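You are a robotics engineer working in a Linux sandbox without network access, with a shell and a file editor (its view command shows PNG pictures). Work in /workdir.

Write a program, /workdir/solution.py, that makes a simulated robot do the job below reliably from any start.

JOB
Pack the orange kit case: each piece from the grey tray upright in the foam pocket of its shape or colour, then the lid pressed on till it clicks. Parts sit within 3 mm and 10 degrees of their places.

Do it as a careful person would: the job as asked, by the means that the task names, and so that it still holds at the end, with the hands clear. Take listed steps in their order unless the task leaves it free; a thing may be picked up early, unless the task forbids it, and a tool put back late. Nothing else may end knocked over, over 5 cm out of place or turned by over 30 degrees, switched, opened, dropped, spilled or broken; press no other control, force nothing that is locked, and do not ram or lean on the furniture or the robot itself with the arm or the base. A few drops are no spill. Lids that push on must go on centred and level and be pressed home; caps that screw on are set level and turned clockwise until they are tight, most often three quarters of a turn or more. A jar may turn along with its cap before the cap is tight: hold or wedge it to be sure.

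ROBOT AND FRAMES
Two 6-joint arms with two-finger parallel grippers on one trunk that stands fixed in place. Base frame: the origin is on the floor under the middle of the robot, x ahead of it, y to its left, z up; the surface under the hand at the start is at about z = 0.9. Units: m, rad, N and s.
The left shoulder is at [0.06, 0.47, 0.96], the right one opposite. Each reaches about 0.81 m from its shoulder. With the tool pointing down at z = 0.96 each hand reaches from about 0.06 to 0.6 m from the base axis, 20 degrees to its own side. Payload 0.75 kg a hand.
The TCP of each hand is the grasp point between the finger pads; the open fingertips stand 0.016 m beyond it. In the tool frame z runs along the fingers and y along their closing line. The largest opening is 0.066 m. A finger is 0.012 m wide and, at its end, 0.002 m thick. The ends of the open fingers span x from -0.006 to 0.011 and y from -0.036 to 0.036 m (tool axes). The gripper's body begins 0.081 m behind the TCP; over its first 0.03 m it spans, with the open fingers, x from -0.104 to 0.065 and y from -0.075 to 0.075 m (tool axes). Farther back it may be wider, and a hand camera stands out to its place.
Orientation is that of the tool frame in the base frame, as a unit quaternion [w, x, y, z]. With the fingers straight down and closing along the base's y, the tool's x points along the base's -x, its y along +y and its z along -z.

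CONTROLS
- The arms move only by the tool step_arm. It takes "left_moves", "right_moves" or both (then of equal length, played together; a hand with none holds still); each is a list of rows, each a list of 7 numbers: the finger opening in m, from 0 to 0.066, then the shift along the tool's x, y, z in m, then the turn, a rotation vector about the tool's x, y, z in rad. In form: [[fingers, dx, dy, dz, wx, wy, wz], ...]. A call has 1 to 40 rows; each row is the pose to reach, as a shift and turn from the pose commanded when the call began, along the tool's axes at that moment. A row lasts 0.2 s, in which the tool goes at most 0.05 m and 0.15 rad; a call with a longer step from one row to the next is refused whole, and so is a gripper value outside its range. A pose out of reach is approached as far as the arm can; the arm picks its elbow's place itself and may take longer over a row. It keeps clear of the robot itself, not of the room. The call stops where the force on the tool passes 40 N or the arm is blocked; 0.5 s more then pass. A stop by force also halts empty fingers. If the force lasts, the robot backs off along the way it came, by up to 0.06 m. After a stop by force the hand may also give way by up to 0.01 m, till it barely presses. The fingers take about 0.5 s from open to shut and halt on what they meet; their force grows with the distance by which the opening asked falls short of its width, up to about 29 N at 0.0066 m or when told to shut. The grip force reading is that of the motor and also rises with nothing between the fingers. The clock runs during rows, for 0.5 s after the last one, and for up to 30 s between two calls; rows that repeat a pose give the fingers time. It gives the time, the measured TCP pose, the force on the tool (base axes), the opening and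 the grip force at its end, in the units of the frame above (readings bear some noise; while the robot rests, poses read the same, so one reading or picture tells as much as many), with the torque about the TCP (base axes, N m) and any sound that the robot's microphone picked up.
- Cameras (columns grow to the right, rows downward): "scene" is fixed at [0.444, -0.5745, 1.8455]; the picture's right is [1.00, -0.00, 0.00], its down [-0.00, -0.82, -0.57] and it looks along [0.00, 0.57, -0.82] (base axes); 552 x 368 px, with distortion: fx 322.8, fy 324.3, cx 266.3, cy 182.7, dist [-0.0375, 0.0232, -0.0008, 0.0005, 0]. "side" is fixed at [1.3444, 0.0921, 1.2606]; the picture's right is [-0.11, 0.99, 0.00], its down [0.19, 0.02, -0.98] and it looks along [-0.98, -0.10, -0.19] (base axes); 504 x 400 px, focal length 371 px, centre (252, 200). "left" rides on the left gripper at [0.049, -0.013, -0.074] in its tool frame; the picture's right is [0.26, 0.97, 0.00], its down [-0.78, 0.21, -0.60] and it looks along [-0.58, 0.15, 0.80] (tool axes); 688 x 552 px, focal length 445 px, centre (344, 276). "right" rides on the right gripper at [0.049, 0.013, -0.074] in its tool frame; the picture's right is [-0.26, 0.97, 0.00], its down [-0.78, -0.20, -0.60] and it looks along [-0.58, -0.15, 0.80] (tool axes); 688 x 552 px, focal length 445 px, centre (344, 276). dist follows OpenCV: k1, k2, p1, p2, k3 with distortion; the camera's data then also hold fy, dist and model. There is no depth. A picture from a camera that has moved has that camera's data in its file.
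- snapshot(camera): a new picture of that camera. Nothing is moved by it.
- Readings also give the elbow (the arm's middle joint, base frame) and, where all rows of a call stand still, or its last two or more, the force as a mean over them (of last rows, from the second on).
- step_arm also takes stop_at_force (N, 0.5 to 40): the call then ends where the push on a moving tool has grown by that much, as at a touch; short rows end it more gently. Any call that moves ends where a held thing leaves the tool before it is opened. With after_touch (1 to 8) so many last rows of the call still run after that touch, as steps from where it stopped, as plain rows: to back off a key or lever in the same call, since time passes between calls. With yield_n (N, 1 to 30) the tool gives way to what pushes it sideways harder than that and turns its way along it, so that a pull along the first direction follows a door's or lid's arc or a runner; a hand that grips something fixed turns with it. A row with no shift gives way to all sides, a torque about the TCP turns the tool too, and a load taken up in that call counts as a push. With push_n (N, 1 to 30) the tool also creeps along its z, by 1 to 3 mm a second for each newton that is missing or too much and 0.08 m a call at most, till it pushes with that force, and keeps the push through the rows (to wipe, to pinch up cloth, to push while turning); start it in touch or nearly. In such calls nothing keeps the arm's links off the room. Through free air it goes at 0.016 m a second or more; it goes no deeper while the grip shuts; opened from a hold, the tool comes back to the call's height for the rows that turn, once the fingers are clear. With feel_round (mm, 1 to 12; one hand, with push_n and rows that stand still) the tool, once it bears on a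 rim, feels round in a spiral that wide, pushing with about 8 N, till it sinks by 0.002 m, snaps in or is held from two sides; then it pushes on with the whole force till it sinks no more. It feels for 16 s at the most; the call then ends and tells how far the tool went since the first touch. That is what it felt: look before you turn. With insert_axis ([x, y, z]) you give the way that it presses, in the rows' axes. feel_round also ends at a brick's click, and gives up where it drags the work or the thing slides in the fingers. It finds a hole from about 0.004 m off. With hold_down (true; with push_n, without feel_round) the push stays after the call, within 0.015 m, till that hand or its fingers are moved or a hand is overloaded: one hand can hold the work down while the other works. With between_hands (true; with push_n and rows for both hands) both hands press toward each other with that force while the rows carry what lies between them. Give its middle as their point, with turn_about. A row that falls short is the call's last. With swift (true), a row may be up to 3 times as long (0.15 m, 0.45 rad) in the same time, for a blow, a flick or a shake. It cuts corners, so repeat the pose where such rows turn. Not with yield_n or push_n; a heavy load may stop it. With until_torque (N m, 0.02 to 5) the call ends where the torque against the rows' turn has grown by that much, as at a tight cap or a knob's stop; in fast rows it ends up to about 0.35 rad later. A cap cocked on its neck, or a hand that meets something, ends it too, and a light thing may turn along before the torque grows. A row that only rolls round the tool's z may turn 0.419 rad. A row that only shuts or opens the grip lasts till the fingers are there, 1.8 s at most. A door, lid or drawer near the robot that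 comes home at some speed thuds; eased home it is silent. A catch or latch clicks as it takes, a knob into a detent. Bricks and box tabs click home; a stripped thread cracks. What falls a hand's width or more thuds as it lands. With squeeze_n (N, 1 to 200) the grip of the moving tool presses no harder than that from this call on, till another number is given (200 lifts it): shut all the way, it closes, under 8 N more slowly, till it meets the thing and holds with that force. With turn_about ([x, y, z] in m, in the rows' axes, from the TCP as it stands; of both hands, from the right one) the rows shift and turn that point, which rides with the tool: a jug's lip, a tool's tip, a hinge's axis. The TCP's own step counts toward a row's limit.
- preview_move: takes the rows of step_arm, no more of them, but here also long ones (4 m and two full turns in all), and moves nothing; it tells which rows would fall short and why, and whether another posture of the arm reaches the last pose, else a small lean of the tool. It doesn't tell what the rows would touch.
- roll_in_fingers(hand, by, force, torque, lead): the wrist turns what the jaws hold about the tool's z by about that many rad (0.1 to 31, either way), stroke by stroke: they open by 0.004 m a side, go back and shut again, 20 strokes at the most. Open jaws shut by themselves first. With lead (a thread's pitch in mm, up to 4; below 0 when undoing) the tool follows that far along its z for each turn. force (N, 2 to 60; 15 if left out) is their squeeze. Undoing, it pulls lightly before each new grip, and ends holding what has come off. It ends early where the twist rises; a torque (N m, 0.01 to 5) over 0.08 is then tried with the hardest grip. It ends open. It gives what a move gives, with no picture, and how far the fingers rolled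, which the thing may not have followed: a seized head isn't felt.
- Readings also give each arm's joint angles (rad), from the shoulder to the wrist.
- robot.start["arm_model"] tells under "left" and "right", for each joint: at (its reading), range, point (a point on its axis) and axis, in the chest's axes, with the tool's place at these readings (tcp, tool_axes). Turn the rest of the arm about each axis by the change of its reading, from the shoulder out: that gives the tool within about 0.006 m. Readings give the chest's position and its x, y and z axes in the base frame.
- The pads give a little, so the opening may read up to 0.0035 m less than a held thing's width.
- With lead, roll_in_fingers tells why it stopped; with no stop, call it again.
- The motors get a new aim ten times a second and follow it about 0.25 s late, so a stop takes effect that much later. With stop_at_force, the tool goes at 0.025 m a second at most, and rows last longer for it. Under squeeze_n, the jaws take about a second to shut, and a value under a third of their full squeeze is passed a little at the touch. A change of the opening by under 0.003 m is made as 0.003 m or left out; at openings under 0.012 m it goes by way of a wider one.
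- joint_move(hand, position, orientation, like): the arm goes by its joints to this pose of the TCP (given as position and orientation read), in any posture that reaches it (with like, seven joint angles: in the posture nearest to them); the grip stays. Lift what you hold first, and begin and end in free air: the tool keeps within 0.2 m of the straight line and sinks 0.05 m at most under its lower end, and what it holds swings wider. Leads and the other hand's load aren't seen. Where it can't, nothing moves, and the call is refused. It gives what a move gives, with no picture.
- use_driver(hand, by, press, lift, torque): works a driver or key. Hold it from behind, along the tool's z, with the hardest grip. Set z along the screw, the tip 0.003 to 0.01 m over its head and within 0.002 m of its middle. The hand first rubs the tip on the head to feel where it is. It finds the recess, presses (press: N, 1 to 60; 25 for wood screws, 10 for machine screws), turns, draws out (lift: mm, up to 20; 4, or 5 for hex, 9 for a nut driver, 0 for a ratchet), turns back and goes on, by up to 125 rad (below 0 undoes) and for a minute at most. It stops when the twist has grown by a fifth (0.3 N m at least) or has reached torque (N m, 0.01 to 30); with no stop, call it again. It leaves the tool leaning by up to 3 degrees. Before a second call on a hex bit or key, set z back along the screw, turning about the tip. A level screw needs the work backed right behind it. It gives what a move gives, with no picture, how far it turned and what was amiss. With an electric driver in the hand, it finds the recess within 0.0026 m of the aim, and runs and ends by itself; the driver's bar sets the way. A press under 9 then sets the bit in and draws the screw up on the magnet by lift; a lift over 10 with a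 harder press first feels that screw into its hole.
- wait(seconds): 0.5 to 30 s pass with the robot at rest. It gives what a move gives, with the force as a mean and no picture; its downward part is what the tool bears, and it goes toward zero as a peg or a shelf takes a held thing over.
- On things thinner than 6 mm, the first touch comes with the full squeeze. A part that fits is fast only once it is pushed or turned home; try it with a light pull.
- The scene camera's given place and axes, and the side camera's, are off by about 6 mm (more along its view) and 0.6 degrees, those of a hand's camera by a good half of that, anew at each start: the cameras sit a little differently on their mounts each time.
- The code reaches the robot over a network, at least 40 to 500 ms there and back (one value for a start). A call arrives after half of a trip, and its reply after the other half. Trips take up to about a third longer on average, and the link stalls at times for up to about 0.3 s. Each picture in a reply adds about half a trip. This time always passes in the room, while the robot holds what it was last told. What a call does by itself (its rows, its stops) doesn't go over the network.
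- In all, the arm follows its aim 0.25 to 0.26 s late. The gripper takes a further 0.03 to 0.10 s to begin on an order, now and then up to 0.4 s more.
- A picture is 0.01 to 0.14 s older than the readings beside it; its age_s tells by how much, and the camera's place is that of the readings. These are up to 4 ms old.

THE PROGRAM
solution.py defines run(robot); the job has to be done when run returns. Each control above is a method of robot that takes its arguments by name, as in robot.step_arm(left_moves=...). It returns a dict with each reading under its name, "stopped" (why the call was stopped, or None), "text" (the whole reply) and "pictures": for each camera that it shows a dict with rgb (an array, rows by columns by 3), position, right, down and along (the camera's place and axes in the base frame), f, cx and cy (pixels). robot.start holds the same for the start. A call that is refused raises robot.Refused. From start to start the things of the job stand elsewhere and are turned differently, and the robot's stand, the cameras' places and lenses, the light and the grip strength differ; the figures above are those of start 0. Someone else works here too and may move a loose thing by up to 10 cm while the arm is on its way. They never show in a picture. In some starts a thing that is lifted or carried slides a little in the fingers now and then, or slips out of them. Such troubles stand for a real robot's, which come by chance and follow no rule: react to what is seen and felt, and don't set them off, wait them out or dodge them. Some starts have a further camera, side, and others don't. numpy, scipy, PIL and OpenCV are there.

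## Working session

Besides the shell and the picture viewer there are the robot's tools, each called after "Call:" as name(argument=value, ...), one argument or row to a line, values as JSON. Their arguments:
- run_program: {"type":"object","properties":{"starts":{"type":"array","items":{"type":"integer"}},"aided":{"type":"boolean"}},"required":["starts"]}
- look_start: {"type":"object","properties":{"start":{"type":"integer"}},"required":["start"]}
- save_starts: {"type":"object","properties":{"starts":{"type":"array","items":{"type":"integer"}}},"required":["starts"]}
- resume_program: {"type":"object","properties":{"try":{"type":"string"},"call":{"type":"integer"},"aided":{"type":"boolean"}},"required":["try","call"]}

Start 0 reads:
time_s: 0.0
left_position: [0.2852, 0.3076, 1.1506]
left_orientation: [-0.007, 0.0, 1.0, 0.005]
left_ft_force: [0.3, 0.0, -0.8]
left_torque: [0.0, 0.01, 0.02]
left_gripper_width: 0.066
left_grip_force: 0.0
left_joint angles: [0.625, -0.218, 0.0, 1.503, 0.0, 1.874, 0.625]
left_elbow: [0.0549, 0.4739, 1.266]
right_position: [0.3001, -0.4701, 1.156]
right_orientation: [-0.009, -0.001, 1.0, 0.001]
right_ft_force: [-0.1, -0.4, 0.0]
right_torque: [0.02, 0.02, 0.0]
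right_gripper_width: 0.066
right_grip_force: 0.0
right_joint angles: [-0.002, -0.333, 0.0, 1.59, 0.002, 1.902, -0.003]
right_elbow: [0.018, -0.47, 1.2629]
chest position: [-0.0002, -0.0, 0.96]
chest axes: [[1.0, 0.0, 0.0], [0.0, 1.0, 0.0], [0.0, 0.0, 1.0]]
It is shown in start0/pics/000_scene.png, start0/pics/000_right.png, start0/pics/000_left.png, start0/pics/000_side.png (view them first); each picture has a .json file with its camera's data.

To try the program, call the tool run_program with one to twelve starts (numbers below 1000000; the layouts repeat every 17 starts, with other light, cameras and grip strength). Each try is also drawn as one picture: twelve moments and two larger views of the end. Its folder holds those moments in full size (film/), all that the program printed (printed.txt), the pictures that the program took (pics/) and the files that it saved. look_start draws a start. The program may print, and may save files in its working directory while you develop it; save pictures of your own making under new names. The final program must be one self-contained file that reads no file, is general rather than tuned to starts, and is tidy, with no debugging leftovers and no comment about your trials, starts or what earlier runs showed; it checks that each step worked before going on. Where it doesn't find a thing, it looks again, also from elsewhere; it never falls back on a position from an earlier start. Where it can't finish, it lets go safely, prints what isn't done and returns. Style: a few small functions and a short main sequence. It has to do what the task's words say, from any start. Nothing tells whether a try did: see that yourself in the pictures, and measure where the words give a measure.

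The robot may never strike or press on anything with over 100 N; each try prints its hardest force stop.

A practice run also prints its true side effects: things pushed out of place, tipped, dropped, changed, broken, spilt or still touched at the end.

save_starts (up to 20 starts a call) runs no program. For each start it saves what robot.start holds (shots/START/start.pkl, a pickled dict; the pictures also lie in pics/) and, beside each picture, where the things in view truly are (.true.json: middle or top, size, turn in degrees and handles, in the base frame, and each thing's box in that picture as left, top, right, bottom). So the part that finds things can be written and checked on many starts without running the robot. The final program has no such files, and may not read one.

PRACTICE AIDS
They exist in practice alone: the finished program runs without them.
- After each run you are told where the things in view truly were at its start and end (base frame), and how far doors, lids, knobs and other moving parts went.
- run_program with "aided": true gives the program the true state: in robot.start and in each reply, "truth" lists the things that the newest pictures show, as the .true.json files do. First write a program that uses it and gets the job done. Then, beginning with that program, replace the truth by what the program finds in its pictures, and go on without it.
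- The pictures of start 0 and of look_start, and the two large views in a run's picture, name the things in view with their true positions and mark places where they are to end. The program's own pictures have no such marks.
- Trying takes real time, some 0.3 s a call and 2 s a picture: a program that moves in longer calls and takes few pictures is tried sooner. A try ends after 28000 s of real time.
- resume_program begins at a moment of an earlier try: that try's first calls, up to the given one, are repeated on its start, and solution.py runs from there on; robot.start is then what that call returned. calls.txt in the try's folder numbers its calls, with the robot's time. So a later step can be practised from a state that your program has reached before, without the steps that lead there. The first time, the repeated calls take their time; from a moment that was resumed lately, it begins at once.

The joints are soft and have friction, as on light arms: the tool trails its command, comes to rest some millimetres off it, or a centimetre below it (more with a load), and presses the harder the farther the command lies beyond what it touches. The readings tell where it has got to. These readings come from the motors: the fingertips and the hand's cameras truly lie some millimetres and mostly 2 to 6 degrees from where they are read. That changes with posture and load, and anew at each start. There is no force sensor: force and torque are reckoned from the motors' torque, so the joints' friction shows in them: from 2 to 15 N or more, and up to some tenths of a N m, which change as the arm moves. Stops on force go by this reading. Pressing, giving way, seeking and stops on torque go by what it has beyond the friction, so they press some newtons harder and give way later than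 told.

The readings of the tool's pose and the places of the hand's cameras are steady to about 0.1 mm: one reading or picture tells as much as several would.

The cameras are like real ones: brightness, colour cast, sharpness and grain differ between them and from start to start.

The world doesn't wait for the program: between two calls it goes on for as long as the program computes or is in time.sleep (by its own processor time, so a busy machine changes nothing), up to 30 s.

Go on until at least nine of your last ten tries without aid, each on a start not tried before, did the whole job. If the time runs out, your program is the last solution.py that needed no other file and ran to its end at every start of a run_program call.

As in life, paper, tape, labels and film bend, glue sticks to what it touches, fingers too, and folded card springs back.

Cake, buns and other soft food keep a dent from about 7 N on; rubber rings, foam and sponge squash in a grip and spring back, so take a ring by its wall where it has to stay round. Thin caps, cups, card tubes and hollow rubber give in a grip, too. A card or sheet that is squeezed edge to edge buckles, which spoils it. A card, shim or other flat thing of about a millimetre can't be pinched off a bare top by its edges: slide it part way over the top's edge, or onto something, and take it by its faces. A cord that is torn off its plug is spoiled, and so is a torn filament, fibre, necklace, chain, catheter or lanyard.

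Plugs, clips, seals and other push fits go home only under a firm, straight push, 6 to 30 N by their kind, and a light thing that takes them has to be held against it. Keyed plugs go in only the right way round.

```bash
cd /workdir; ls -laR . | head -50; cat start0/pics/*.json; nproc; free -g; python3 -c "import cv2, scipy, numpy; print(cv2.__version__, scipy.__version__, numpy.__version__)"
```

```text
.:
total 16
drwxr-xr-x  4 agent agent 4096 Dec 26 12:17 .
drwxr-xr-x 22 root  root  4096 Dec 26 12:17 ..
drwxr-xr-x  2 agent agent 4096 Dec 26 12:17 pics
drwxr-xr-x  3 agent agent 4096 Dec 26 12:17 start0

./pics:
total 8
drwxr-xr-x 2 agent agent 4096 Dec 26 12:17 .
drwxr-xr-x 4 agent agent 4096 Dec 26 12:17 ..

./start0:
total 12
drwxr-xr-x 3 agent agent 4096 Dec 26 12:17 .
drwxr-xr-x 4 agent agent 4096 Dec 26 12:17 ..
drwxr-xr-x 2 agent agent 4096 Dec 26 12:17 pics

./start0/pics:
total 1628
drwxr-xr-x 2 agent agent   4096 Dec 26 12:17 .
drwxr-xr-x 3 agent agent   4096 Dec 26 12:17 ..
-rw-r--r-- 1 agent agent    197 Jan  1  1970 000_left.json
-rw-r--r-- 1 agent agent 502234 Jan  1  1970 000_left.png
-rw-r--r-- 1 agent agent    200 Jan  1  1970 000_right.json
-rw-r--r-- 1 agent agent 453553 Jan  1  1970 000_right.png
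-rw-r--r-- 1 agent agent    274 Jan  1  1970 000_scene.json
-rw-r--r-- 1 agent agent 317775 Jan  1  1970 000_scene.png
-rw-r--r-- 1 agent agent    198 Jan  1  1970 000_side.json
-rw-r--r-- 1 agent agent 363673 Jan  1  1970 000_side.png
{"position": [0.2375, 0.2941, 1.2253], "right": [-0.2564, 0.9665, 0.0125], "down": [0.7836, 0.2002, 0.5883], "along": [0.566, 0.1607, -0.8086], "f": 445.2, "cx": 344.0, "cy": 276.0, "age_s": 0.116}{"position": [0.2536, -0.4577, 1.2302], "right": [0.2542, 0.9671, -0.0043], "down": [0.7859, -0.204, 0.5837], "along": [0.5637, -0.1518, -0.8119], "f": 445.2, "cx": 344.0, "cy": 276.0, "age_s": 0.098}{"position": [0.444, -0.5745, 1.8455], "right": [1.0, -0.0033, 0.0], "down": [-0.0027, -0.8192, -0.5735], "along": [0.0019, 0.5735, -0.8192], "f": 322.8, "cx": 266.3, "cy": 182.7, "fy": 324.3, "dist": [-0.0375, 0.0232, -0.0008, 0.0005, 0], "model": "radial", "age_s": 0.107}{"position": [1.3444, 0.0921, 1.2606], "right": [-0.1053, 0.9944, 0.0], "down": [0.1862, 0.0197, -0.9823], "along": [-0.9769, -0.1035, -0.1872], "f": 370.9, "cx": 252.0, "cy": 200.0, "age_s": 0.105}2
               total        used        free      shared  buff/cache   available
Mem:               3           0           3           0           0           3
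Swap:              0           0           0
4.12.0 1.16.1 2.3.5
```

View /workdir/start0/pics/000_scene.png

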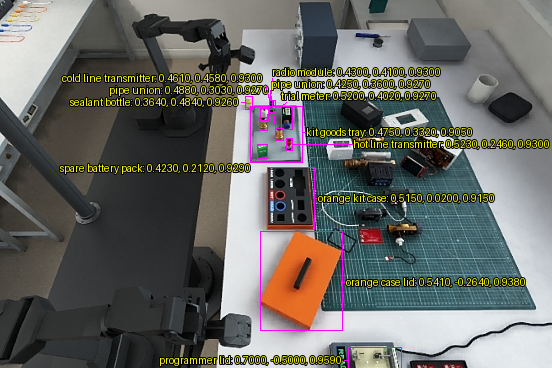

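View /workdir/start0/pics/000_right.png

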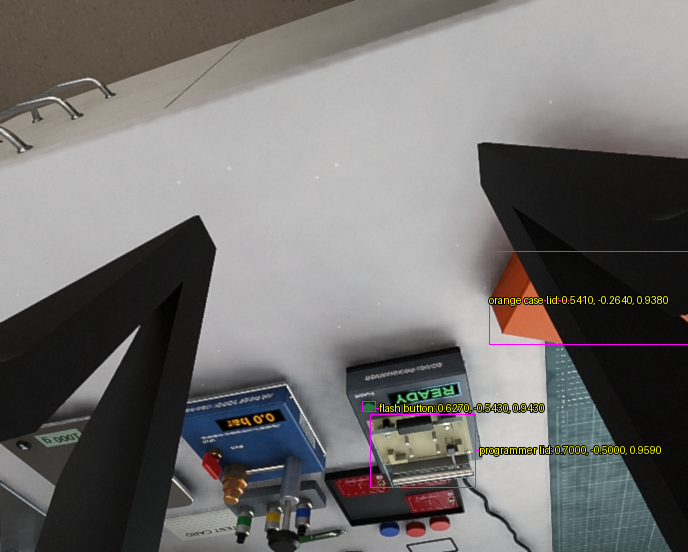

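View /workdir/start0/pics/000_left.png

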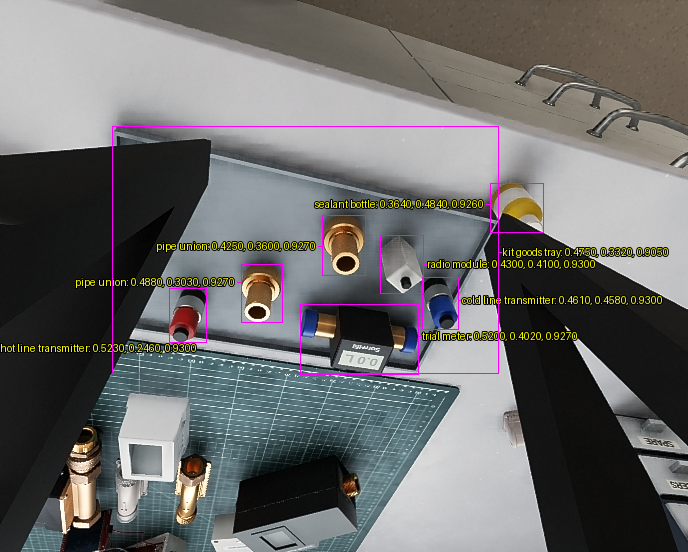

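View /workdir/start0/pics/000_side.png

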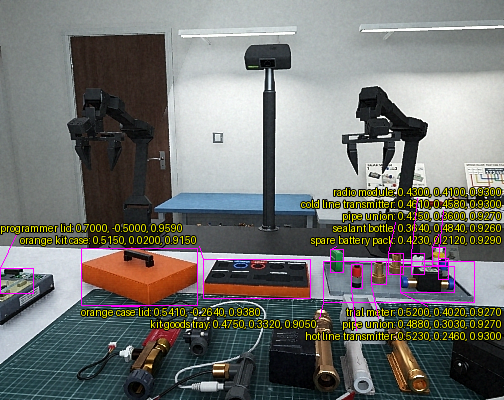

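Call:
save_starts(
  starts=[0,1,2,3,4,5,6,7,8,9,10,11,12,13,14,15,16],
)

```text
shots/0: start.pkl, pics/000_scene.true.json, pics/000_right.true.json, pics/000_left.true.json, pics/000_side.true.json
shots/1: start.pkl, pics/000_scene.true.json, pics/000_right.true.json, pics/000_left.true.json, pics/000_side.true.json
shots/2: start.pkl, pics/000_scene.true.json, pics/000_right.true.json, pics/000_left.true.json, pics/000_side.true.json
shots/3: start.pkl, pics/000_scene.true.json, pics/000_right.true.json, pics/000_left.true.json, pics/000_side.true.json
shots/4: start.pkl, pics/000_scene.true.json, pics/000_right.true.json, pics/000_left.true.json, pics/000_side.true.json
shots/5: start.pkl, pics/000_scene.true.json, pics/000_right.true.json, pics/000_left.true.json, pics/000_side.true.json
shots/6: start.pkl, pics/000_scene.true.json, pics/000_right.true.json, pics/000_left.true.json, pics/000_side.true.json
shots/7: start.pkl, pics/000_scene.true.json, pics/000_right.true.json, pics/000_left.true.json, pics/000_side.true.json
shots/8: start.pkl, pics/000_scene.true.json, pics/000_right.true.json, pics/000_left.true.json, pics/000_side.true.json
shots/9: start.pkl, pics/000_scene.true.json, pics/000_right.true.json, pics/000_left.true.json, pics/000_side.true.json
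shots/10: start.pkl, pics/000_scene.true.json, pics/000_right.true.json, pics/000_left.true.json, pics/000_side.true.json
shots/11: start.pkl, pics/000_scene.true.json, pics/000_right.true.json, pics/000_left.true.json, pics/000_side.true.json
shots/12: start.pkl, pics/000_scene.true.json, pics/000_right.true.json, pics/000_left.true.json, pics/000_side.true.json
shots/13: start.pkl, pics/000_scene.true.json, pics/000_right.true.json, pics/000_left.true.json, pics/000_side.true.json
shots/14: start.pkl, pics/000_scene.true.json, pics/000_right.true.json, pics/000_left.true.json, pics/000_side.true.json
shots/15: start.pkl, pics/000_scene.true.json, pics/000_right.true.json, pics/000_left.true.json, pics/000_side.true.json
shots/16: start.pkl, pics/000_scene.true.json, pics/000_right.true.json, pics/000_left.true.json, pics/000_side.true.json
```

```bash
cd /workdir; ls -R shots/0; cat shots/0/pics/000_scene.true.json; echo; python3 -c "
import pickle
d=pickle.load(open('shots/0/start.pkl','rb'))
for k,v in d.items():
    if k=='pictures':
        for c,p in v.items():
            print(c,{a:(b if a!='rgb' else b.shape) for a,b in p.items()})
    else: print(k,repr(v))
"
```

```text
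shots/0:
pics
start.pkl

shots/0/pics:
000_left.json
000_left.png
000_left.true.json
000_right.json
000_right.png
000_right.true.json
000_scene.json
000_scene.png
000_scene.true.json
000_side.json
000_side.png
000_side.true.json
{"time_s": 0.0, "things": [{"name": "trial meter", "centre": [0.52, 0.402, 0.927], "size": [0.11, 0.04, 0.046], "yaw": -90.0, "tilt": 0, "foot_top_z": [0.904, 0.95], "box": [281, 106, 292, 129]}, {"name": "spare battery pack", "centre": [0.423, 0.212, 0.929], "size": [0.036, 0.02, 0.05], "yaw": 16.0, "tilt": 0, "foot_top_z": [0.904, 0.954], "box": [257, 144, 267, 158]}, {"name": "sealant bottle", "centre": [0.364, 0.484, 0.926], "size": [0.029, 0.029, 0.052], "yaw": 164.0, "tilt": 0, "foot_top_z": [0.9, 0.952], "box": [245, 96, 252, 109]}, {"name": "pipe union", "centre": [0.488, 0.303, 0.927], "size": [0.034, 0.034, 0.046], "yaw": 18.0, "tilt": 0, "foot_top_z": [0.904, 0.95], "box": [275, 128, 283, 140]}, {"name": "pipe union", "centre": [0.425, 0.36, 0.927], "size": [0.034, 0.034, 0.046], "yaw": 96.0, "tilt": 0, "foot_top_z": [0.904, 0.95], "box": [259, 117, 267, 130]}, {"name": "hot line transmitter", "centre": [0.523, 0.246, 0.93], "size": [0.024, 0.024, 0.052], "yaw": 139.0, "tilt": 0, "foot_top_z": [0.904, 0.956], "box": [286, 138, 292, 150]}, {"name": "cold line transmitter", "centre": [0.461, 0.458, 0.93], "size": [0.024, 0.024, 0.052], "yaw": 98.0, "tilt": 0, "foot_top_z": [0.904, 0.956], "box": [269, 100, 275, 112]}, {"name": "radio module", "centre": [0.43, 0.41, 0.93], "size": [0.022, 0.022, 0.053], "yaw": 149.0, "tilt": 0, "foot_top_z": [0.904, 0.957], "box": [260, 108, 268, 120]}, {"name": "orange case lid", "centre": [0.541, -0.264, 0.938], "size": [0.236, 0.15, 0.072], "yaw": 63.0, "tilt": 1, "foot_top_z": [0.9, 0.976], "box": [260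, 231, 342, 330]}, {"name": "kit goods tray", "centre": [0.475, 0.332, 0.905], "size": [0.3, 0.19, 0.011], "yaw": -90.0, "tilt": 0, "foot_top_z": [0.9, 0.911], "box": [250, 106, 302, 162]}, {"name": "flash button", "centre": [0.627, -0.543, 0.943], "handles": [[0.627, -0.543, 0.945]], "moves": "slides", "axis": [0.0, 0.0, -1.0], "now": -0.0, "shut_open": [0.0, 0.002]}, {"name": "orange kit case", "centre": [0.515, 0.02, 0.915], "size": [0.236, 0.15, 0.03], "yaw": -90.0, "tilt": 0, "foot_top_z": [0.9, 0.93], "box": [267, 167, 314, 229]}, {"name": "programmer lid", "centre": [0.7, -0.5, 0.959], "handles": [[0.643, -0.5, 0.96]], "moves": "turns", "axis": [0.0, 1.0, 0.0], "pivot": [0.754, -0.5, 0.956], "now": -0.0, "shut_open": [0.0, 105.0], "box": [348, 347, 401, 377]}]}
stopped None
text 'time_s: 0.0\nleft_position: [0.2852, 0.3076, 1.1506]\nleft_orientation: [-0.007, 0.0, 1.0, 0.005]\nleft_ft_force: [0.3, 0.0, -0.8]\nleft_torque: [0.0, 0.01, 0.02]\nleft_gripper_width: 0.066\nleft_grip_force: 0.0\nleft_joint angles: [0.625, -0.218, 0.0, 1.503, 0.0, 1.874, 0.625]\nleft_elbow: [0.0549, 0.4739, 1.266]\nright_position: [0.3001, -0.4701, 1.156]\nright_orientation: [-0.009, -0.001, 1.0, 0.001]\nright_ft_force: [-0.1, -0.4, 0.0]\nright_torque: [0.02, 0.02, 0.0]\nright_gripper_width: 0.066\nright_grip_force: 0.0\nright_joint angles: [-0.002, -0.333, 0.0, 1.59, 0.002, 1.902, -0.003]\nright_elbow: [0.018, -0.47, 1.2629]\nchest position: [-0.0002, -0.0, 0.96]\nchest axes: [[1.0, 0.0, 0.0], [0.0, 1.0, 0.0], [0.0, 0.0, 1.0]]'
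time_s 0.0
left_position [0.2852, 0.3076, 1.1506]
left_orientation [-0.007, 0.0, 1.0, 0.005]
left_ft_force [0.3, 0.0, -0.8]
left_torque [0.0, 0.01, 0.02]
left_gripper_width 0.066
left_grip_force 0.0
left_joint angles [0.625, -0.218, 0.0, 1.503, 0.0, 1.874, 0.625]
left_elbow [0.0549, 0.4739, 1.266]
right_position [0.3001, -0.4701, 1.156]
right_orientation [-0.009, -0.001, 1.0, 0.001]
right_ft_force [-0.1, -0.4, 0.0]
right_torque [0.02, 0.02, 0.0]
right_gripper_width 0.066
right_grip_force 0.0
right_joint angles [-0.002, -0.333, 0.0, 1.59, 0.002, 1.902, -0.003]
right_elbow [0.018, -0.47, 1.2629]
chest position [-0.0002, -0.0, 0.96]
chest axes [[1.0, 0.0, 0.0], [0.0, 1.0, 0.0], [0.0, 0.0, 1.0]]
scene {'position': array([ 0.444 , -0.5745,  1.8455]), 'right': array([ 1.    , -0.0033,  0.    ]), 'down': array([-0.0027, -0.8192, -0.5735]), 'along': array([ 0.0019,  0.5735, -0.8192]), 'f': 322.8, 'cx': 266.3, 'cy': 182.7, 'fy': 324.3, 'dist': array([-0.0375,  0.0232, -0.0008,  0.0005,  0.    ]), 'model': 'radial', 'age_s': 0.107, 'rgb': (368, 552, 3)}
right {'position': array([ 0.2536, -0.4577,  1.2302]), 'right': array([ 0.2542,  0.9671, -0.0043]), 'down': array([ 0.7859, -0.204 ,  0.5837]), 'along': array([ 0.5637, -0.1518, -0.8119]), 'f': 445.2, 'cx': 344.0, 'cy': 276.0, 'age_s': 0.098, 'rgb': (552, 688, 3)}
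left {'position': array([0.2375, 0.2941, 1.2253]), 'right': array([-0.2564,  0.9665,  0.0125]), 'down': array([0.7836, 0.2002, 0.5883]), 'along': array([ 0.566 ,  0.1607, -0.8086]), 'f': 445.2, 'cx': 344.0, 'cy': 276.0, 'age_s': 0.116, 'rgb': (552, 688, 3)}
side {'position': array([1.3444, 0.0921, 1.2606]), 'right': array([-0.1053,  0.9944,  0.    ]), 'down': array([ 0.1862,  0.0197, -0.9823]), 'along': array([-0.9769, -0.1035, -0.1872]), 'f': 370.9, 'cx': 252.0, 'cy': 200.0, 'age_s': 0.105, 'rgb': (400, 504, 3)}
arm_model {'left': {'at': [0.625, -0.21764, 0.0, 1.50238, -0.00035, 1.87501, 0.62483], 'range': [[-3.05433, 3.05433], [-1.81514, 1.22173], [0.0, 0.0], [0.03491, 3.10669], [-3.05433, 3.05433], [-1.8326, 2.19911], [-3.05433, 3.05433]], 'point': [[0.06, 0.47, -0.048], [0.06, 0.47, 0.0], [0.06, 0.47, 0.0], [0.0546, 0.4739, 0.3058], [0.2102, 0.3616, 0.3622], [0.288, 0.3055, 0.3904], [0.2865, 0.3066, 0.2857]], 'axis': [[0.0, 0.0, -1.0], [0.5851, 0.811, 0.0], [0.0, 0.0, 0.0], [0.5851, 0.811, 0.0], [-0.778, 0.5613, -0.2822], [0.585, 0.811, 0.0003], [0.0146, -0.0108, 0.9998]], 'slides': [False, False, False, False, False, False, False], 'tcp': [0.2852, 0.3077, 0.1907], 'tool_axes': [[-0.9999, -0.0007, 0.0138], [-0.0006, 0.9999, 0.0108], [-0.0138, 0.0108, -0.9998]]}, 'right': {'at': [-0.0014, -0.33249, 0.0, 1.58912, 0.00105, 1.90258, -0.00367], 'range': [[-3.05433, 3.05433], [-1.81514, 1.22173], [0.0, 0.0], [0.03491, 3.10669], [-3.05433, 3.05433], [-1.8326, 2.19911], [-3.05433, 3.05433]], 'point': [[0.06, -0.47, -0.0481], [0.06, -0.47, 0.0], [0.06, -0.47, 0.0], [0.0184, -0.4699, 0.303], [0.2086, -0.4702, 0.3648], [0.3037, -0.4703, 0.3957], [0.3018, -0.4702, 0.291]], 'axis': [[0.0, 0.0, 1.0], [0.0014, 1.0, 0.0], [0.0, 0.0, 0.0], [0.0014, 1.0, 0.0], [0.951, -0.0013, 0.309],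 [0.0011, 1.0, 0.001], [-0.0176, 0.001, -0.9998]], 'slides': [False, False, False, False, False, False, False], 'tcp': [0.3002, -0.4701, 0.196], 'tool_axes': [[-0.9999, -0.0018, 0.0168], [-0.0018, 1.0, 0.0011], [-0.0168, 0.001, -0.9999]]}}
```

```bash
cd /workdir; python3 -c "
import json,pickle,glob
for s in range(17):
    d=pickle.load(open(f'shots/{s}/start.pkl','rb'))
    T={}
    print('--',s,list(d['pictures']), d['left_position'],d['right_position'],d['chest position'],d['pictures']['scene']['position'],d['pictures']['scene']['along'],d['pictures']['scene']['f'],d['pictures']['left']['f'],d['pictures']['left']['rgb'].shape)
    for f in glob.glob(f'shots/{s}/pics/*.true.json'):
        for t in json.load(open(f))['things']:
            if 'size' in t: T[(t['name'],tuple(t['centre']))]=t
    for k,t in sorted(T.items()): print('   ',t['name'],t['centre'],t['size'],t['yaw'],t['tilt'])
"
python3 -c "
import cv2,numpy as np
ims=[cv2.imread(f'/workdir/shots/{s}/pics/000_scene.png') for s in range(17)]
print([i.shape for i in ims])
"
```

```text
-- 0 ['scene', 'right', 'left', 'side'] [0.2852, 0.3076, 1.1506] [0.3001, -0.4701, 1.156] [-0.0002, -0.0, 0.96] [ 0.444  -0.5745  1.8455] [ 0.0019  0.5735 -0.8192] 322.8 445.2 (552, 688, 3)
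    cold line transmitter [0.461, 0.458, 0.93] [0.024, 0.024, 0.052] 98.0 0
    hot line transmitter [0.523, 0.246, 0.93] [0.024, 0.024, 0.052] 139.0 0
    kit goods tray [0.475, 0.332, 0.905] [0.3, 0.19, 0.011] -90.0 0
    orange case lid [0.541, -0.264, 0.938] [0.236, 0.15, 0.072] 63.0 1
    orange kit case [0.515, 0.02, 0.915] [0.236, 0.15, 0.03] -90.0 0
    pipe union [0.425, 0.36, 0.927] [0.034, 0.034, 0.046] 96.0 0
    pipe union [0.488, 0.303, 0.927] [0.034, 0.034, 0.046] 18.0 0
    radio module [0.43, 0.41, 0.93] [0.022, 0.022, 0.053] 149.0 0
    sealant bottle [0.364, 0.484, 0.926] [0.029, 0.029, 0.052] 164.0 0
    spare battery pack [0.423, 0.212, 0.929] [0.036, 0.02, 0.05] 16.0 0
    trial meter [0.52, 0.402, 0.927] [0.11, 0.04, 0.046] -90.0 0
-- 1 ['scene', 'right', 'left', 'side'] [0.3279, 0.2605, 1.1184] [0.2808, -0.0687, 1.1168] [0.0001, -0.0001, 0.9601] [ 0.7235 -0.5033  1.8475] [-0.2467  0.4355 -0.8657] 312.7 445.2 (552, 688, 3)
    cold line transmitter [0.468, 0.228, 0.93] [0.024, 0.024, 0.052] -55.0 0
    hot line transmitter [0.469, 0.286, 0.93] [0.024, 0.024, 0.052] -94.0 0
    kit goods tray [0.474, 0.272, 0.905] [0.3, 0.19, 0.011] -87.0 0
    orange case lid [0.575, -0.343, 0.938] [0.236, 0.15, 0.072] -178.0 1
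    orange kit case [0.515, -0.03, 0.915] [0.236, 0.15, 0.03] -90.0 0
    pipe union [0.466, 0.17, 0.927] [0.034, 0.034, 0.046] -90.0 0
    pipe union [0.525, 0.196, 0.927] [0.034, 0.034, 0.046] 115.0 0
    printed meter cover [0.715, 0.173, 0.928] [0.087, 0.064, 0.051] 2.0 0
    radio module [0.58, 0.286, 0.926] [0.022, 0.022, 0.053] 94.0 0
    sealant bottle [0.438, 0.372, 0.93] [0.029, 0.029, 0.052] 92.0 0
    spare battery pack [0.405, 0.222, 0.929] [0.036, 0.02, 0.05] -94.0 0
    trial meter [0.516, 0.344, 0.927] [0.11, 0.04, 0.046] -87.0 0
-- 2 ['scene', 'right', 'left', 'side'] [0.2954, 0.1967, 1.1185] [0.2816, -0.0637, 1.1166] [-0.0001, -0.0, 0.96] [0.6586 0.3349 1.8374] [-0.2786 -0.3525 -0.8934] 406.1 445.2 (552, 688, 3)
    cold line transmitter [0.366, 0.136, 0.926] [0.024, 0.024, 0.052] -179.0 0
    hot line transmitter [0.494, 0.107, 0.93] [0.024, 0.024, 0.052] 5.0 0
    kit goods tray [0.479, 0.184, 0.905] [0.3, 0.19, 0.011] -91.0 0
    orange case lid [0.448, -0.398, 0.936] [0.236, 0.15, 0.072] 86.0 0
    orange kit case [0.515, -0.13, 0.915] [0.236, 0.15, 0.03] -90.0 0
    pipe union [0.458, 0.237, 0.927] [0.034, 0.034, 0.046] 94.0 0
    pipe union [0.481, 0.168, 0.927] [0.034, 0.034, 0.046] -175.0 0
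    radio module [0.409, 0.128, 0.93] [0.022, 0.022, 0.053] 99.0 0
    sealant bottle [0.462, 0.293, 0.93] [0.029, 0.029, 0.052] 57.0 0
    spare battery pack [0.403, 0.063, 0.929] [0.036, 0.02, 0.05] 70.0 0
    trial meter [0.525, 0.254, 0.927] [0.11, 0.04, 0.046] -91.0 0
-- 3 ['scene', 'right', 'left', 'side'] [0.2906, 0.2026, 1.1184] [0.2844, -0.0486, 1.1167] [0.0001, -0.0, 0.96] [ 0.7646 -0.7443  1.6316] [-0.3055  0.6684 -0.6782] 339.6 445.2 (552, 688, 3)
    cold line transmitter [0.407, 0.12, 0.926] [0.024, 0.024, 0.052] 25.0 0
    hot line transmitter [0.582, 0.175, 0.926] [0.024, 0.024, 0.052] -132.0 0
    kit goods tray [0.475, 0.282, 0.905] [0.3, 0.19, 0.011] -90.0 0
    orange case lid [0.556, -0.313, 0.938] [0.236, 0.15, 0.072] -55.0 1
    orange kit case [0.515, -0.03, 0.915] [0.236, 0.15, 0.03] -90.0 0
    pipe union [0.483, 0.164, 0.927] [0.034, 0.034, 0.046] -161.0 0
    pipe union [0.488, 0.258, 0.927] [0.034, 0.034, 0.046] 106.0 0
    radio module [0.366, 0.199, 0.926] [0.022, 0.022, 0.053] -105.0 0
    sealant bottle [0.427, 0.397, 0.93] [0.029, 0.029, 0.052] -90.0 0
    spare battery pack [0.557, 0.119, 0.925] [0.036, 0.02, 0.05] -10.0 0
    trial meter [0.52, 0.352, 0.927] [0.11, 0.04, 0.046] -90.0 0
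-- 4 ['scene', 'right', 'left', 'side'] [0.3275, 0.261, 1.1179] [0.3002, -0.4701, 1.1559] [-0.0, -0.0002, 0.9599] [ 1.0977 -0.2154  1.7336] [-0.6746  0.1768 -0.7167] 431.1 445.2 (552, 688, 3)
    board programmer [0.635, -0.6, 0.927] [0.124, 0.16, 0.055] -90.0 0
    cold line transmitter [0.408, 0.29, 0.93] [0.024, 0.024, 0.052] 144.0 0
    failed resin print [0.577, 0.564, 0.917] [0.08, 0.039, 0.034] -65.0 0
    hot line transmitter [0.426, 0.172, 0.93] [0.024, 0.024, 0.052] -171.0 0
    kit goods tray [0.425, 0.232, 0.905] [0.3, 0.19, 0.011] -90.0 0
    orange case lid [0.504, -0.355, 0.938] [0.236, 0.15, 0.072] -41.0 1
    orange kit case [0.465, -0.08, 0.915] [0.236, 0.15, 0.03] -90.0 0
    pipe union [0.314, 0.393, 0.923] [0.034, 0.034, 0.046] 126.0 0
    pipe union [0.404, 0.4, 0.923] [0.034, 0.034, 0.046] -81.0 0
    printed meter cover [0.68, 0.113, 0.928] [0.087, 0.064, 0.051] 2.0 0
    radio module [0.419, 0.064, 0.926] [0.022, 0.022, 0.053] 134.0 0
    sealant bottle [0.497, 0.397, 0.926] [0.029, 0.029, 0.052] -110.0 0
    spare battery pack [0.414, 0.339, 0.929] [0.036, 0.02, 0.05] -90.0 0
    trial meter [0.48, 0.276, 0.927] [0.11, 0.04, 0.046] 103.0 0
-- 5 ['scene', 'right', 'left', 'side'] [0.3072, 0.2848, 1.1758] [0.3003, -0.47, 1.156] [-0.0001, -0.0001, 0.9598] [1.1507 0.0149 1.6589] [-0.7832 -0.0021 -0.6217] 397.6 445.2 (552, 688, 3)
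    board programmer [0.635, -0.55, 0.927] [0.124, 0.16, 0.055] -90.0 0
    cold line transmitter [0.421, 0.363, 0.93] [0.024, 0.024, 0.052] 147.0 0
    hot line transmitter [0.497, 0.18, 0.93] [0.024, 0.024, 0.052] 74.0 0
    kit goods tray [0.425, 0.282, 0.905] [0.3, 0.19, 0.011] -90.0 0
    orange case lid [0.476, -0.306, 0.938] [0.236, 0.15, 0.072] 61.0 1
    orange kit case [0.465, -0.03, 0.915] [0.236, 0.15, 0.03] -90.0 0
    pipe union [0.399, 0.264, 0.927] [0.034, 0.034, 0.046] -139.0 0
    pipe union [0.428, 0.202, 0.927] [0.034, 0.034, 0.046] 171.0 0
    radio module [0.314, 0.227, 0.926] [0.022, 0.022, 0.053] -15.0 0
    sealant bottle [0.472, 0.447, 0.926] [0.029, 0.029, 0.052] -97.0 0
    spare battery pack [0.367, 0.203, 0.929] [0.036, 0.02, 0.05] 31.0 0
    trial meter [0.488, 0.325, 0.927] [0.11, 0.04, 0.046] -70.0 0
-- 6 ['scene', 'right', 'left', 'side'] [0.2737, 0.2263, 1.1443] [0.3002, -0.4699, 1.156] [-0.0002, 0.0001, 0.9599] [ 0.4084 -0.8817  1.5981] [ 0.0426  0.7899 -0.6117] 404.7 445.2 (552, 688, 3)
    board programmer [0.635, -0.6, 0.927] [0.124, 0.16, 0.055] -90.0 0
    cold line transmitter [0.344, 0.446, 0.912] [0.024, 0.024, 0.052] -10.0 90
    hot line transmitter [0.318, 0.181, 0.926] [0.024, 0.024, 0.052] -140.0 0
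    kit goods tray [0.425, 0.232, 0.905] [0.3, 0.19, 0.011] -90.0 0
    orange case lid [0.511, -0.382, 0.938] [0.236, 0.15, 0.072] 19.0 1
    orange kit case [0.465, -0.08, 0.915] [0.236, 0.15, 0.03] -90.0 0
    pipe union [0.484, 0.108, 0.927] [0.034, 0.034, 0.046] 170.0 0
    pipe union [0.499, 0.177, 0.927] [0.034, 0.034, 0.046] -7.0 0
    radio module [0.397, 0.155, 0.93] [0.022, 0.022, 0.053] 87.0 0
    sealant bottle [0.349, 0.309, 0.93] [0.029, 0.029, 0.052] -19.0 0
    spare battery pack [0.387, 0.107, 0.929] [0.036, 0.02, 0.05] 168.0 0
    trial meter [0.47, 0.302, 0.927] [0.11, 0.04, 0.046] -90.0 0
-- 7 ['scene', 'right', 'left', 'side'] [0.2765, 0.222, 1.1615] [0.2888, -0.0356, 1.1165] [-0.0003, 0.0001, 0.96] [ 0.7855 -0.5517  1.769 ] [-0.4187  0.4517 -0.7878] 339.1 445.2 (552, 688, 3)
    cold line transmitter [0.367, 0.349, 0.93] [0.024, 0.024, 0.052] 171.0 0
    display lens [0.628, -0.238, 0.904] [0.08, 0.054, 0.002] 145.0 0
    hot line transmitter [0.501, 0.07, 0.926] [0.024, 0.024, 0.052] -166.0 0
    kit goods tray [0.425, 0.233, 0.905] [0.3, 0.19, 0.011] -90.0 0
    orange case lid [0.394, -0.384, 0.936] [0.236, 0.15, 0.072] -72.0 0
    orange kit case [0.465, -0.08, 0.915] [0.236, 0.15, 0.03] -90.0 0
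    pipe union [0.429, 0.179, 0.927] [0.034, 0.034, 0.046] -18.0 0
    pipe union [0.481, 0.205, 0.927] [0.034, 0.034, 0.046] -96.0 0
    printed meter cover [0.665, 0.123, 0.928] [0.087, 0.064, 0.051] 2.0 0
    radio module [0.503, 0.322, 0.93] [0.022, 0.022, 0.053] -7.0 0
    sealant bottle [0.33, 0.4, 0.926] [0.029, 0.029, 0.052] -15.0 0
    spare battery pack [0.454, 0.116, 0.929] [0.036, 0.02, 0.05] -57.0 0
    trial meter [0.419, 0.322, 0.927] [0.11, 0.04, 0.046] -93.0 0
-- 8 ['scene', 'right', 'left', 'side'] [0.2998, 0.1898, 1.1188] [0.2728, -0.0959, 1.1167] [0.0, 0.0001, 0.9598] [ 0.8165 -0.5193  1.7764] [-0.4082  0.4257 -0.8075] 334.6 445.2 (552, 688, 3)
    cold line transmitter [0.463, 0.018, 0.926] [0.024, 0.024, 0.052] 48.0 0
    hot line transmitter [0.579, 0.17, 0.926] [0.024, 0.024, 0.052] 122.0 0
    kit goods tray [0.461, 0.196, 0.905] [0.3, 0.19, 0.011] -90.0 0
    orange case lid [0.445, -0.422, 0.936] [0.236, 0.15, 0.072] -2.0 0
    orange kit case [0.515, -0.13, 0.915] [0.236, 0.15, 0.03] -90.0 0
    pipe union [0.413, 0.201, 0.927] [0.034, 0.034, 0.046] -90.0 0
    pipe union [0.509, 0.151, 0.927] [0.034, 0.034, 0.046] -90.0 0
    radio module [0.455, 0.152, 0.93] [0.022, 0.022, 0.053] -113.0 0
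    sealant bottle [0.392, 0.326, 0.93] [0.029, 0.029, 0.052] -73.0 0
    spare battery pack [0.441, 0.107, 0.929] [0.036, 0.02, 0.05] 163.0 0
    trial meter [0.506, 0.266, 0.927] [0.11, 0.04, 0.046] -90.0 0
-- 9 ['scene', 'right', 'left', 'side'] [0.2896, 0.2046, 1.1599] [0.2826, -0.0585, 1.117] [-0.0002, -0.0, 0.9601] [ 0.7443 -0.5904  1.7132] [-0.3279  0.5363 -0.7777] 351.8 445.2 (552, 688, 3)
    cold line transmitter [0.397, 0.07, 0.926] [0.024, 0.024, 0.052] 134.0 0
    hot line transmitter [0.404, 0.203, 0.93] [0.024, 0.024, 0.052] -111.0 0
    kit goods tray [0.434, 0.246, 0.905] [0.3, 0.19, 0.011] -88.0 0
    orange case lid [0.488, -0.324, 0.938] [0.236, 0.15, 0.072] 174.0 1
    orange kit case [0.465, -0.08, 0.915] [0.236, 0.15, 0.03] -90.0 0
    pipe union [0.381, 0.146, 0.927] [0.034, 0.034, 0.046] -115.0 0
    pipe union [0.494, 0.233, 0.927] [0.034, 0.034, 0.046] -111.0 0
    radio module [0.338, 0.08, 0.926] [0.022, 0.022, 0.053] 93.0 0
    sealant bottle [0.415, 0.261, 0.93] [0.029, 0.029, 0.052] 123.0 0
    spare battery pack [0.447, 0.152, 0.929] [0.036, 0.02, 0.05] -74.0 0
    trial meter [0.489, 0.33, 0.927] [0.11, 0.04, 0.046] -108.0 0
-- 10 ['scene', 'right', 'left', 'side'] [0.3747, 0.4663, 1.1181] [0.3003, -0.4702, 1.1563] [0.0001, -0.0, 0.96] [1.1059 0.0831 1.6952] [-0.7244 -0.0687 -0.6859] 422.8 445.2 (552, 688, 3)
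    cold line transmitter [0.555, 0.351, 0.92] [0.024, 0.024, 0.052] 67.0 69
    failed resin print [0.627, 0.664, 0.917] [0.08, 0.039, 0.034] -65.0 0
    hot line transmitter [0.507, 0.232, 0.93] [0.024, 0.024, 0.052] 43.0 0
    kit goods tray [0.453, 0.355, 0.905] [0.3, 0.19, 0.011] -94.0 0
    orange case lid [0.467, -0.348, 0.936] [0.236, 0.15, 0.072] 179.0 0
    pipe union [0.42, 0.308, 0.927] [0.034, 0.034, 0.046] 48.0 0
    pipe union [0.498, 0.306, 0.927] [0.034, 0.034, 0.046] -94.0 0
    radio module [0.443, 0.169, 0.926] [0.022, 0.022, 0.053] -173.0 0
    sealant bottle [0.414, 0.473, 0.93] [0.029, 0.029, 0.052] -94.0 0
    spare battery pack [0.373, 0.255, 0.929] [0.036, 0.02, 0.05] -98.0 0
    trial meter [0.433, 0.378, 0.927] [0.11, 0.04, 0.046] -12.0 0
-- 11 ['scene', 'right', 'left', 'side'] [0.3157, 0.2749, 1.1183] [0.3001, -0.4697, 1.156] [0.0, -0.0, 0.96] [0.5046 0.6394 1.8352] [-0.1057 -0.4756 -0.8733] 374.0 445.2 (552, 688, 3)
    cold line transmitter [0.496, 0.167, 0.926] [0.024, 0.024, 0.052] -134.0 0
    hot line transmitter [0.631, 0.285, 0.927] [0.024, 0.024, 0.052] 73.0 9
    kit goods tray [0.525, 0.332, 0.905] [0.3, 0.19, 0.011] -90.0 0
    orange case lid [0.501, -0.282, 0.936] [0.236, 0.15, 0.072] -5.0 0
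    orange kit case [0.565, 0.02, 0.915] [0.236, 0.15, 0.03] -90.0 0
    pipe union [0.539, 0.228, 0.927] [0.034, 0.034, 0.046] -6.0 0
    pipe union [0.572, 0.315, 0.927] [0.034, 0.034, 0.046] -65.0 0
    radio module [0.415, 0.474, 0.926] [0.022, 0.022, 0.053] 26.0 0
    sealant bottle [0.474, 0.499, 0.926] [0.029, 0.029, 0.052] 62.0 0
    spare battery pack [0.516, 0.301, 0.929] [0.036, 0.02, 0.05] -5.0 0
    trial meter [0.558, 0.42, 0.927] [0.11, 0.04, 0.046] -79.0 0
-- 12 ['scene', 'right', 'left', 'side'] [0.3795, 0.3429, 1.1187] [0.2846, -0.0463, 1.1169] [0.0, -0.0001, 0.9599] [ 1.1295 -0.2624  1.5939] [-0.8     0.1628 -0.5775] 419.3 445.2 (552, 688, 3)
    cold line transmitter [0.316, 0.381, 0.926] [0.024, 0.024, 0.052] -87.0 0
    failed resin print [0.577, 0.564, 0.917] [0.08, 0.039, 0.034] -65.0 0
    hot line transmitter [0.316, 0.198, 0.926] [0.024, 0.024, 0.052] -98.0 0
    kit goods tray [0.425, 0.232, 0.905] [0.3, 0.19, 0.011] -90.0 0
    orange case lid [0.415, -0.411, 0.936] [0.236, 0.15, 0.072] 67.0 0
    orange kit case [0.465, -0.08, 0.915] [0.236, 0.15, 0.03] -90.0 0
    pipe union [0.378, 0.222, 0.927] [0.034, 0.034, 0.046] 170.0 0
    pipe union [0.473, 0.187, 0.927] [0.034, 0.034, 0.046] -90.0 0
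    pressure logger [0.771, 0.314, 0.937] [0.069, 0.086, 0.159] -78.0 90
    printed meter cover [0.665, 0.123, 0.928] [0.087, 0.064, 0.051] 2.0 0
    radio module [0.469, 0.113, 0.93] [0.022, 0.022, 0.053] -108.0 0
    sealant bottle [0.348, 0.315, 0.93] [0.029, 0.029, 0.052] -35.0 0
    spare battery pack [0.361, 0.151, 0.929] [0.036, 0.02, 0.05] 88.0 0
    trial meter [0.446, 0.325, 0.927] [0.11, 0.04, 0.046] 64.0 0
-- 13 ['scene', 'right', 'left', 'side'] [0.3222, 0.2687, 1.1186] [0.3003, -0.4701, 1.1559] [0.0001, -0.0, 0.9601] [ 1.062  -0.0432  1.7686] [-0.6569  0.0459 -0.7526] 419.3 445.2 (552, 688, 3)
    cold line transmitter [0.573, 0.278, 0.93] [0.024, 0.024, 0.052] -78.0 0
    hot line transmitter [0.49, 0.281, 0.93] [0.024, 0.024, 0.052] -175.0 0
    kit goods tray [0.493, 0.322, 0.905] [0.3, 0.19, 0.011] -87.0 0
    orange case lid [0.496, -0.325, 0.936] [0.236, 0.15, 0.072] -166.0 0
    orange kit case [0.565, 0.02, 0.915] [0.236, 0.15, 0.03] -90.0 0
    pipe union [0.427, 0.199, 0.927] [0.034, 0.034, 0.046] -43.0 0
    pipe union [0.502, 0.194, 0.927] [0.034, 0.034, 0.046] 74.0 0
    radio module [0.481, 0.414, 0.93] [0.022, 0.022, 0.053] 104.0 0
    sealant bottle [0.428, 0.277, 0.93] [0.029, 0.029, 0.052] -55.0 0
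    spare battery pack [0.479, 0.329, 0.929] [0.036, 0.02, 0.05] 36.0 0
    trial meter [0.534, 0.394, 0.927] [0.11, 0.04, 0.046] -87.0 0
-- 14 ['scene', 'right', 'left', 'side'] [0.2814, 0.2161, 1.1185] [0.2795, -0.0703, 1.1164] [0.0, 0.0, 0.9601] [0.7738 0.4401 1.8311] [-0.3089 -0.396  -0.8647] 417.3 445.2 (552, 688, 3)
    cold line transmitter [0.484, 0.302, 0.93] [0.024, 0.024, 0.052] -84.0 0
    hot line transmitter [0.547, 0.226, 0.93] [0.024, 0.024, 0.052] -123.0 0
    kit goods tray [0.538, 0.247, 0.905] [0.3, 0.19, 0.011] -84.0 0
    orange case lid [0.57, -0.385, 0.936] [0.236, 0.15, 0.072] 86.0 0
    orange kit case [0.615, -0.08, 0.915] [0.236, 0.15, 0.03] -90.0 0
    pipe union [0.487, 0.185, 0.927] [0.034, 0.034, 0.046] -94.0 0
    pipe union [0.596, 0.217, 0.927] [0.034, 0.034, 0.046] 93.0 0
    radio module [0.5, 0.135, 0.93] [0.022, 0.022, 0.053] -165.0 0
    sealant bottle [0.479, 0.357, 0.93] [0.029, 0.029, 0.052] -84.0 0
    spare battery pack [0.564, 0.138, 0.929] [0.036, 0.02, 0.05] 140.0 0
    trial meter [0.588, 0.323, 0.927] [0.11, 0.04, 0.046] 99.0 0
-- 15 ['scene', 'right', 'left', 'side'] [0.3147, 0.2762, 1.1185] [0.3007, -0.4702, 1.1559] [0.0001, -0.0, 0.9601] [0.7703 0.4527 1.7163] [-0.4298 -0.4877 -0.7599] 388.3 445.2 (552, 688, 3)
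    board programmer [0.635, -0.6, 0.927] [0.124, 0.16, 0.055] -90.0 0
    cold line transmitter [0.531, 0.204, 0.927] [0.024, 0.024, 0.052] -20.0 9
    failed resin print [0.577, 0.564, 0.917] [0.08, 0.039, 0.034] -65.0 0
    hot line transmitter [0.466, 0.149, 0.93] [0.024, 0.024, 0.052] 11.0 0
    kit goods tray [0.425, 0.232, 0.905] [0.3, 0.19, 0.011] -90.0 0
    orange case lid [0.46, -0.337, 0.938] [0.236, 0.15, 0.072] -2.0 1
    orange kit case [0.465, -0.08, 0.915] [0.236, 0.15, 0.03] -90.0 0
    pipe union [0.397, 0.29, 0.927] [0.034, 0.034, 0.046] -160.0 0
    pipe union [0.425, 0.202, 0.927] [0.034, 0.034, 0.046] -173.0 0
    printed meter cover [0.665, 0.123, 0.928] [0.087, 0.064, 0.051] 3.0 0
    radio module [0.533, 0.136, 0.928] [0.022, 0.022, 0.053] -150.0 8
    sealant bottle [0.363, 0.362, 0.93] [0.029, 0.029, 0.052] -134.0 0
    spare battery pack [0.356, 0.157, 0.929] [0.036, 0.02, 0.05] 155.0 0
    trial meter [0.47, 0.302, 0.927] [0.11, 0.04, 0.046] -90.0 0
-- 16 ['scene', 'right', 'left', 'side'] [0.2875, 0.2073, 1.1391] [0.284, -0.0522, 1.1169] [0.0001, 0.0001, 0.9599] [ 0.863  -0.4275  1.7417] [-0.4839  0.4033 -0.7767] 378.7 445.2 (552, 688, 3)
    cold line transmitter [0.44, 0.172, 0.93] [0.024, 0.024, 0.052] 69.0 0
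    display lens [0.628, -0.188, 0.904] [0.08, 0.054, 0.002] 145.0 0
    hot line transmitter [0.483, 0.171, 0.93] [0.024, 0.024, 0.052] -169.0 0
    kit goods tray [0.425, 0.282, 0.905] [0.3, 0.19, 0.011] -90.0 0
    orange case lid [0.41, -0.36, 0.936] [0.236, 0.15, 0.072] 91.0 0
    orange kit case [0.465, -0.03, 0.915] [0.236, 0.15, 0.03] -90.0 0
    pipe union [0.396, 0.279, 0.927] [0.034, 0.034, 0.046] -81.0 0
    pipe union [0.473, 0.237, 0.927] [0.034, 0.034, 0.046] -90.0 0
    printed meter cover [0.665, 0.173, 0.928] [0.087, 0.064, 0.051] 2.0 0
    radio module [0.285, 0.212, 0.911] [0.022, 0.022, 0.053] 180.0 90
    sealant bottle [0.356, 0.34, 0.93] [0.029, 0.029, 0.052] -174.0 0
    spare battery pack [0.369, 0.195, 0.929] [0.036, 0.02, 0.05] -76.0 0
    trial meter [0.454, 0.376, 0.927] [0.11, 0.04, 0.046] 52.0 0
[(368, 552, 3), (368, 552, 3), (368, 552, 3), (368, 552, 3), (368, 552, 3), (368, 552, 3), (368, 552, 3), (368, 552, 3), (368, 552, 3), (368, 552, 3), (368, 552, 3), (368, 552, 3), (368, 552, 3), (368, 552, 3), (368, 552, 3), (368, 552, 3), (368, 552, 3)]
```

```bash
cd /workdir; mkdir -p v; python3 -c "
import cv2,numpy as np
for k,grp in enumerate([range(0,6),range(6,12),range(12,17)]):
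  for c in ['scene','left','side']:
    ims=[cv2.imread(f'/workdir/shots/{s}/pics/000_{c}.png') for s in grp]
    for i,s in zip(ims,grp): cv2.putText(i,str(s),(5,20),0,0.7,(0,255,255),2)
    while len(ims)<6: ims.append(ims[0]*0)
    cv2.imwrite(f'v/{c}{k}.png',np.vstack([np.hstack(ims[:3]),np.hstack(ims[3:])]))
"
```

```text
(no output)
```

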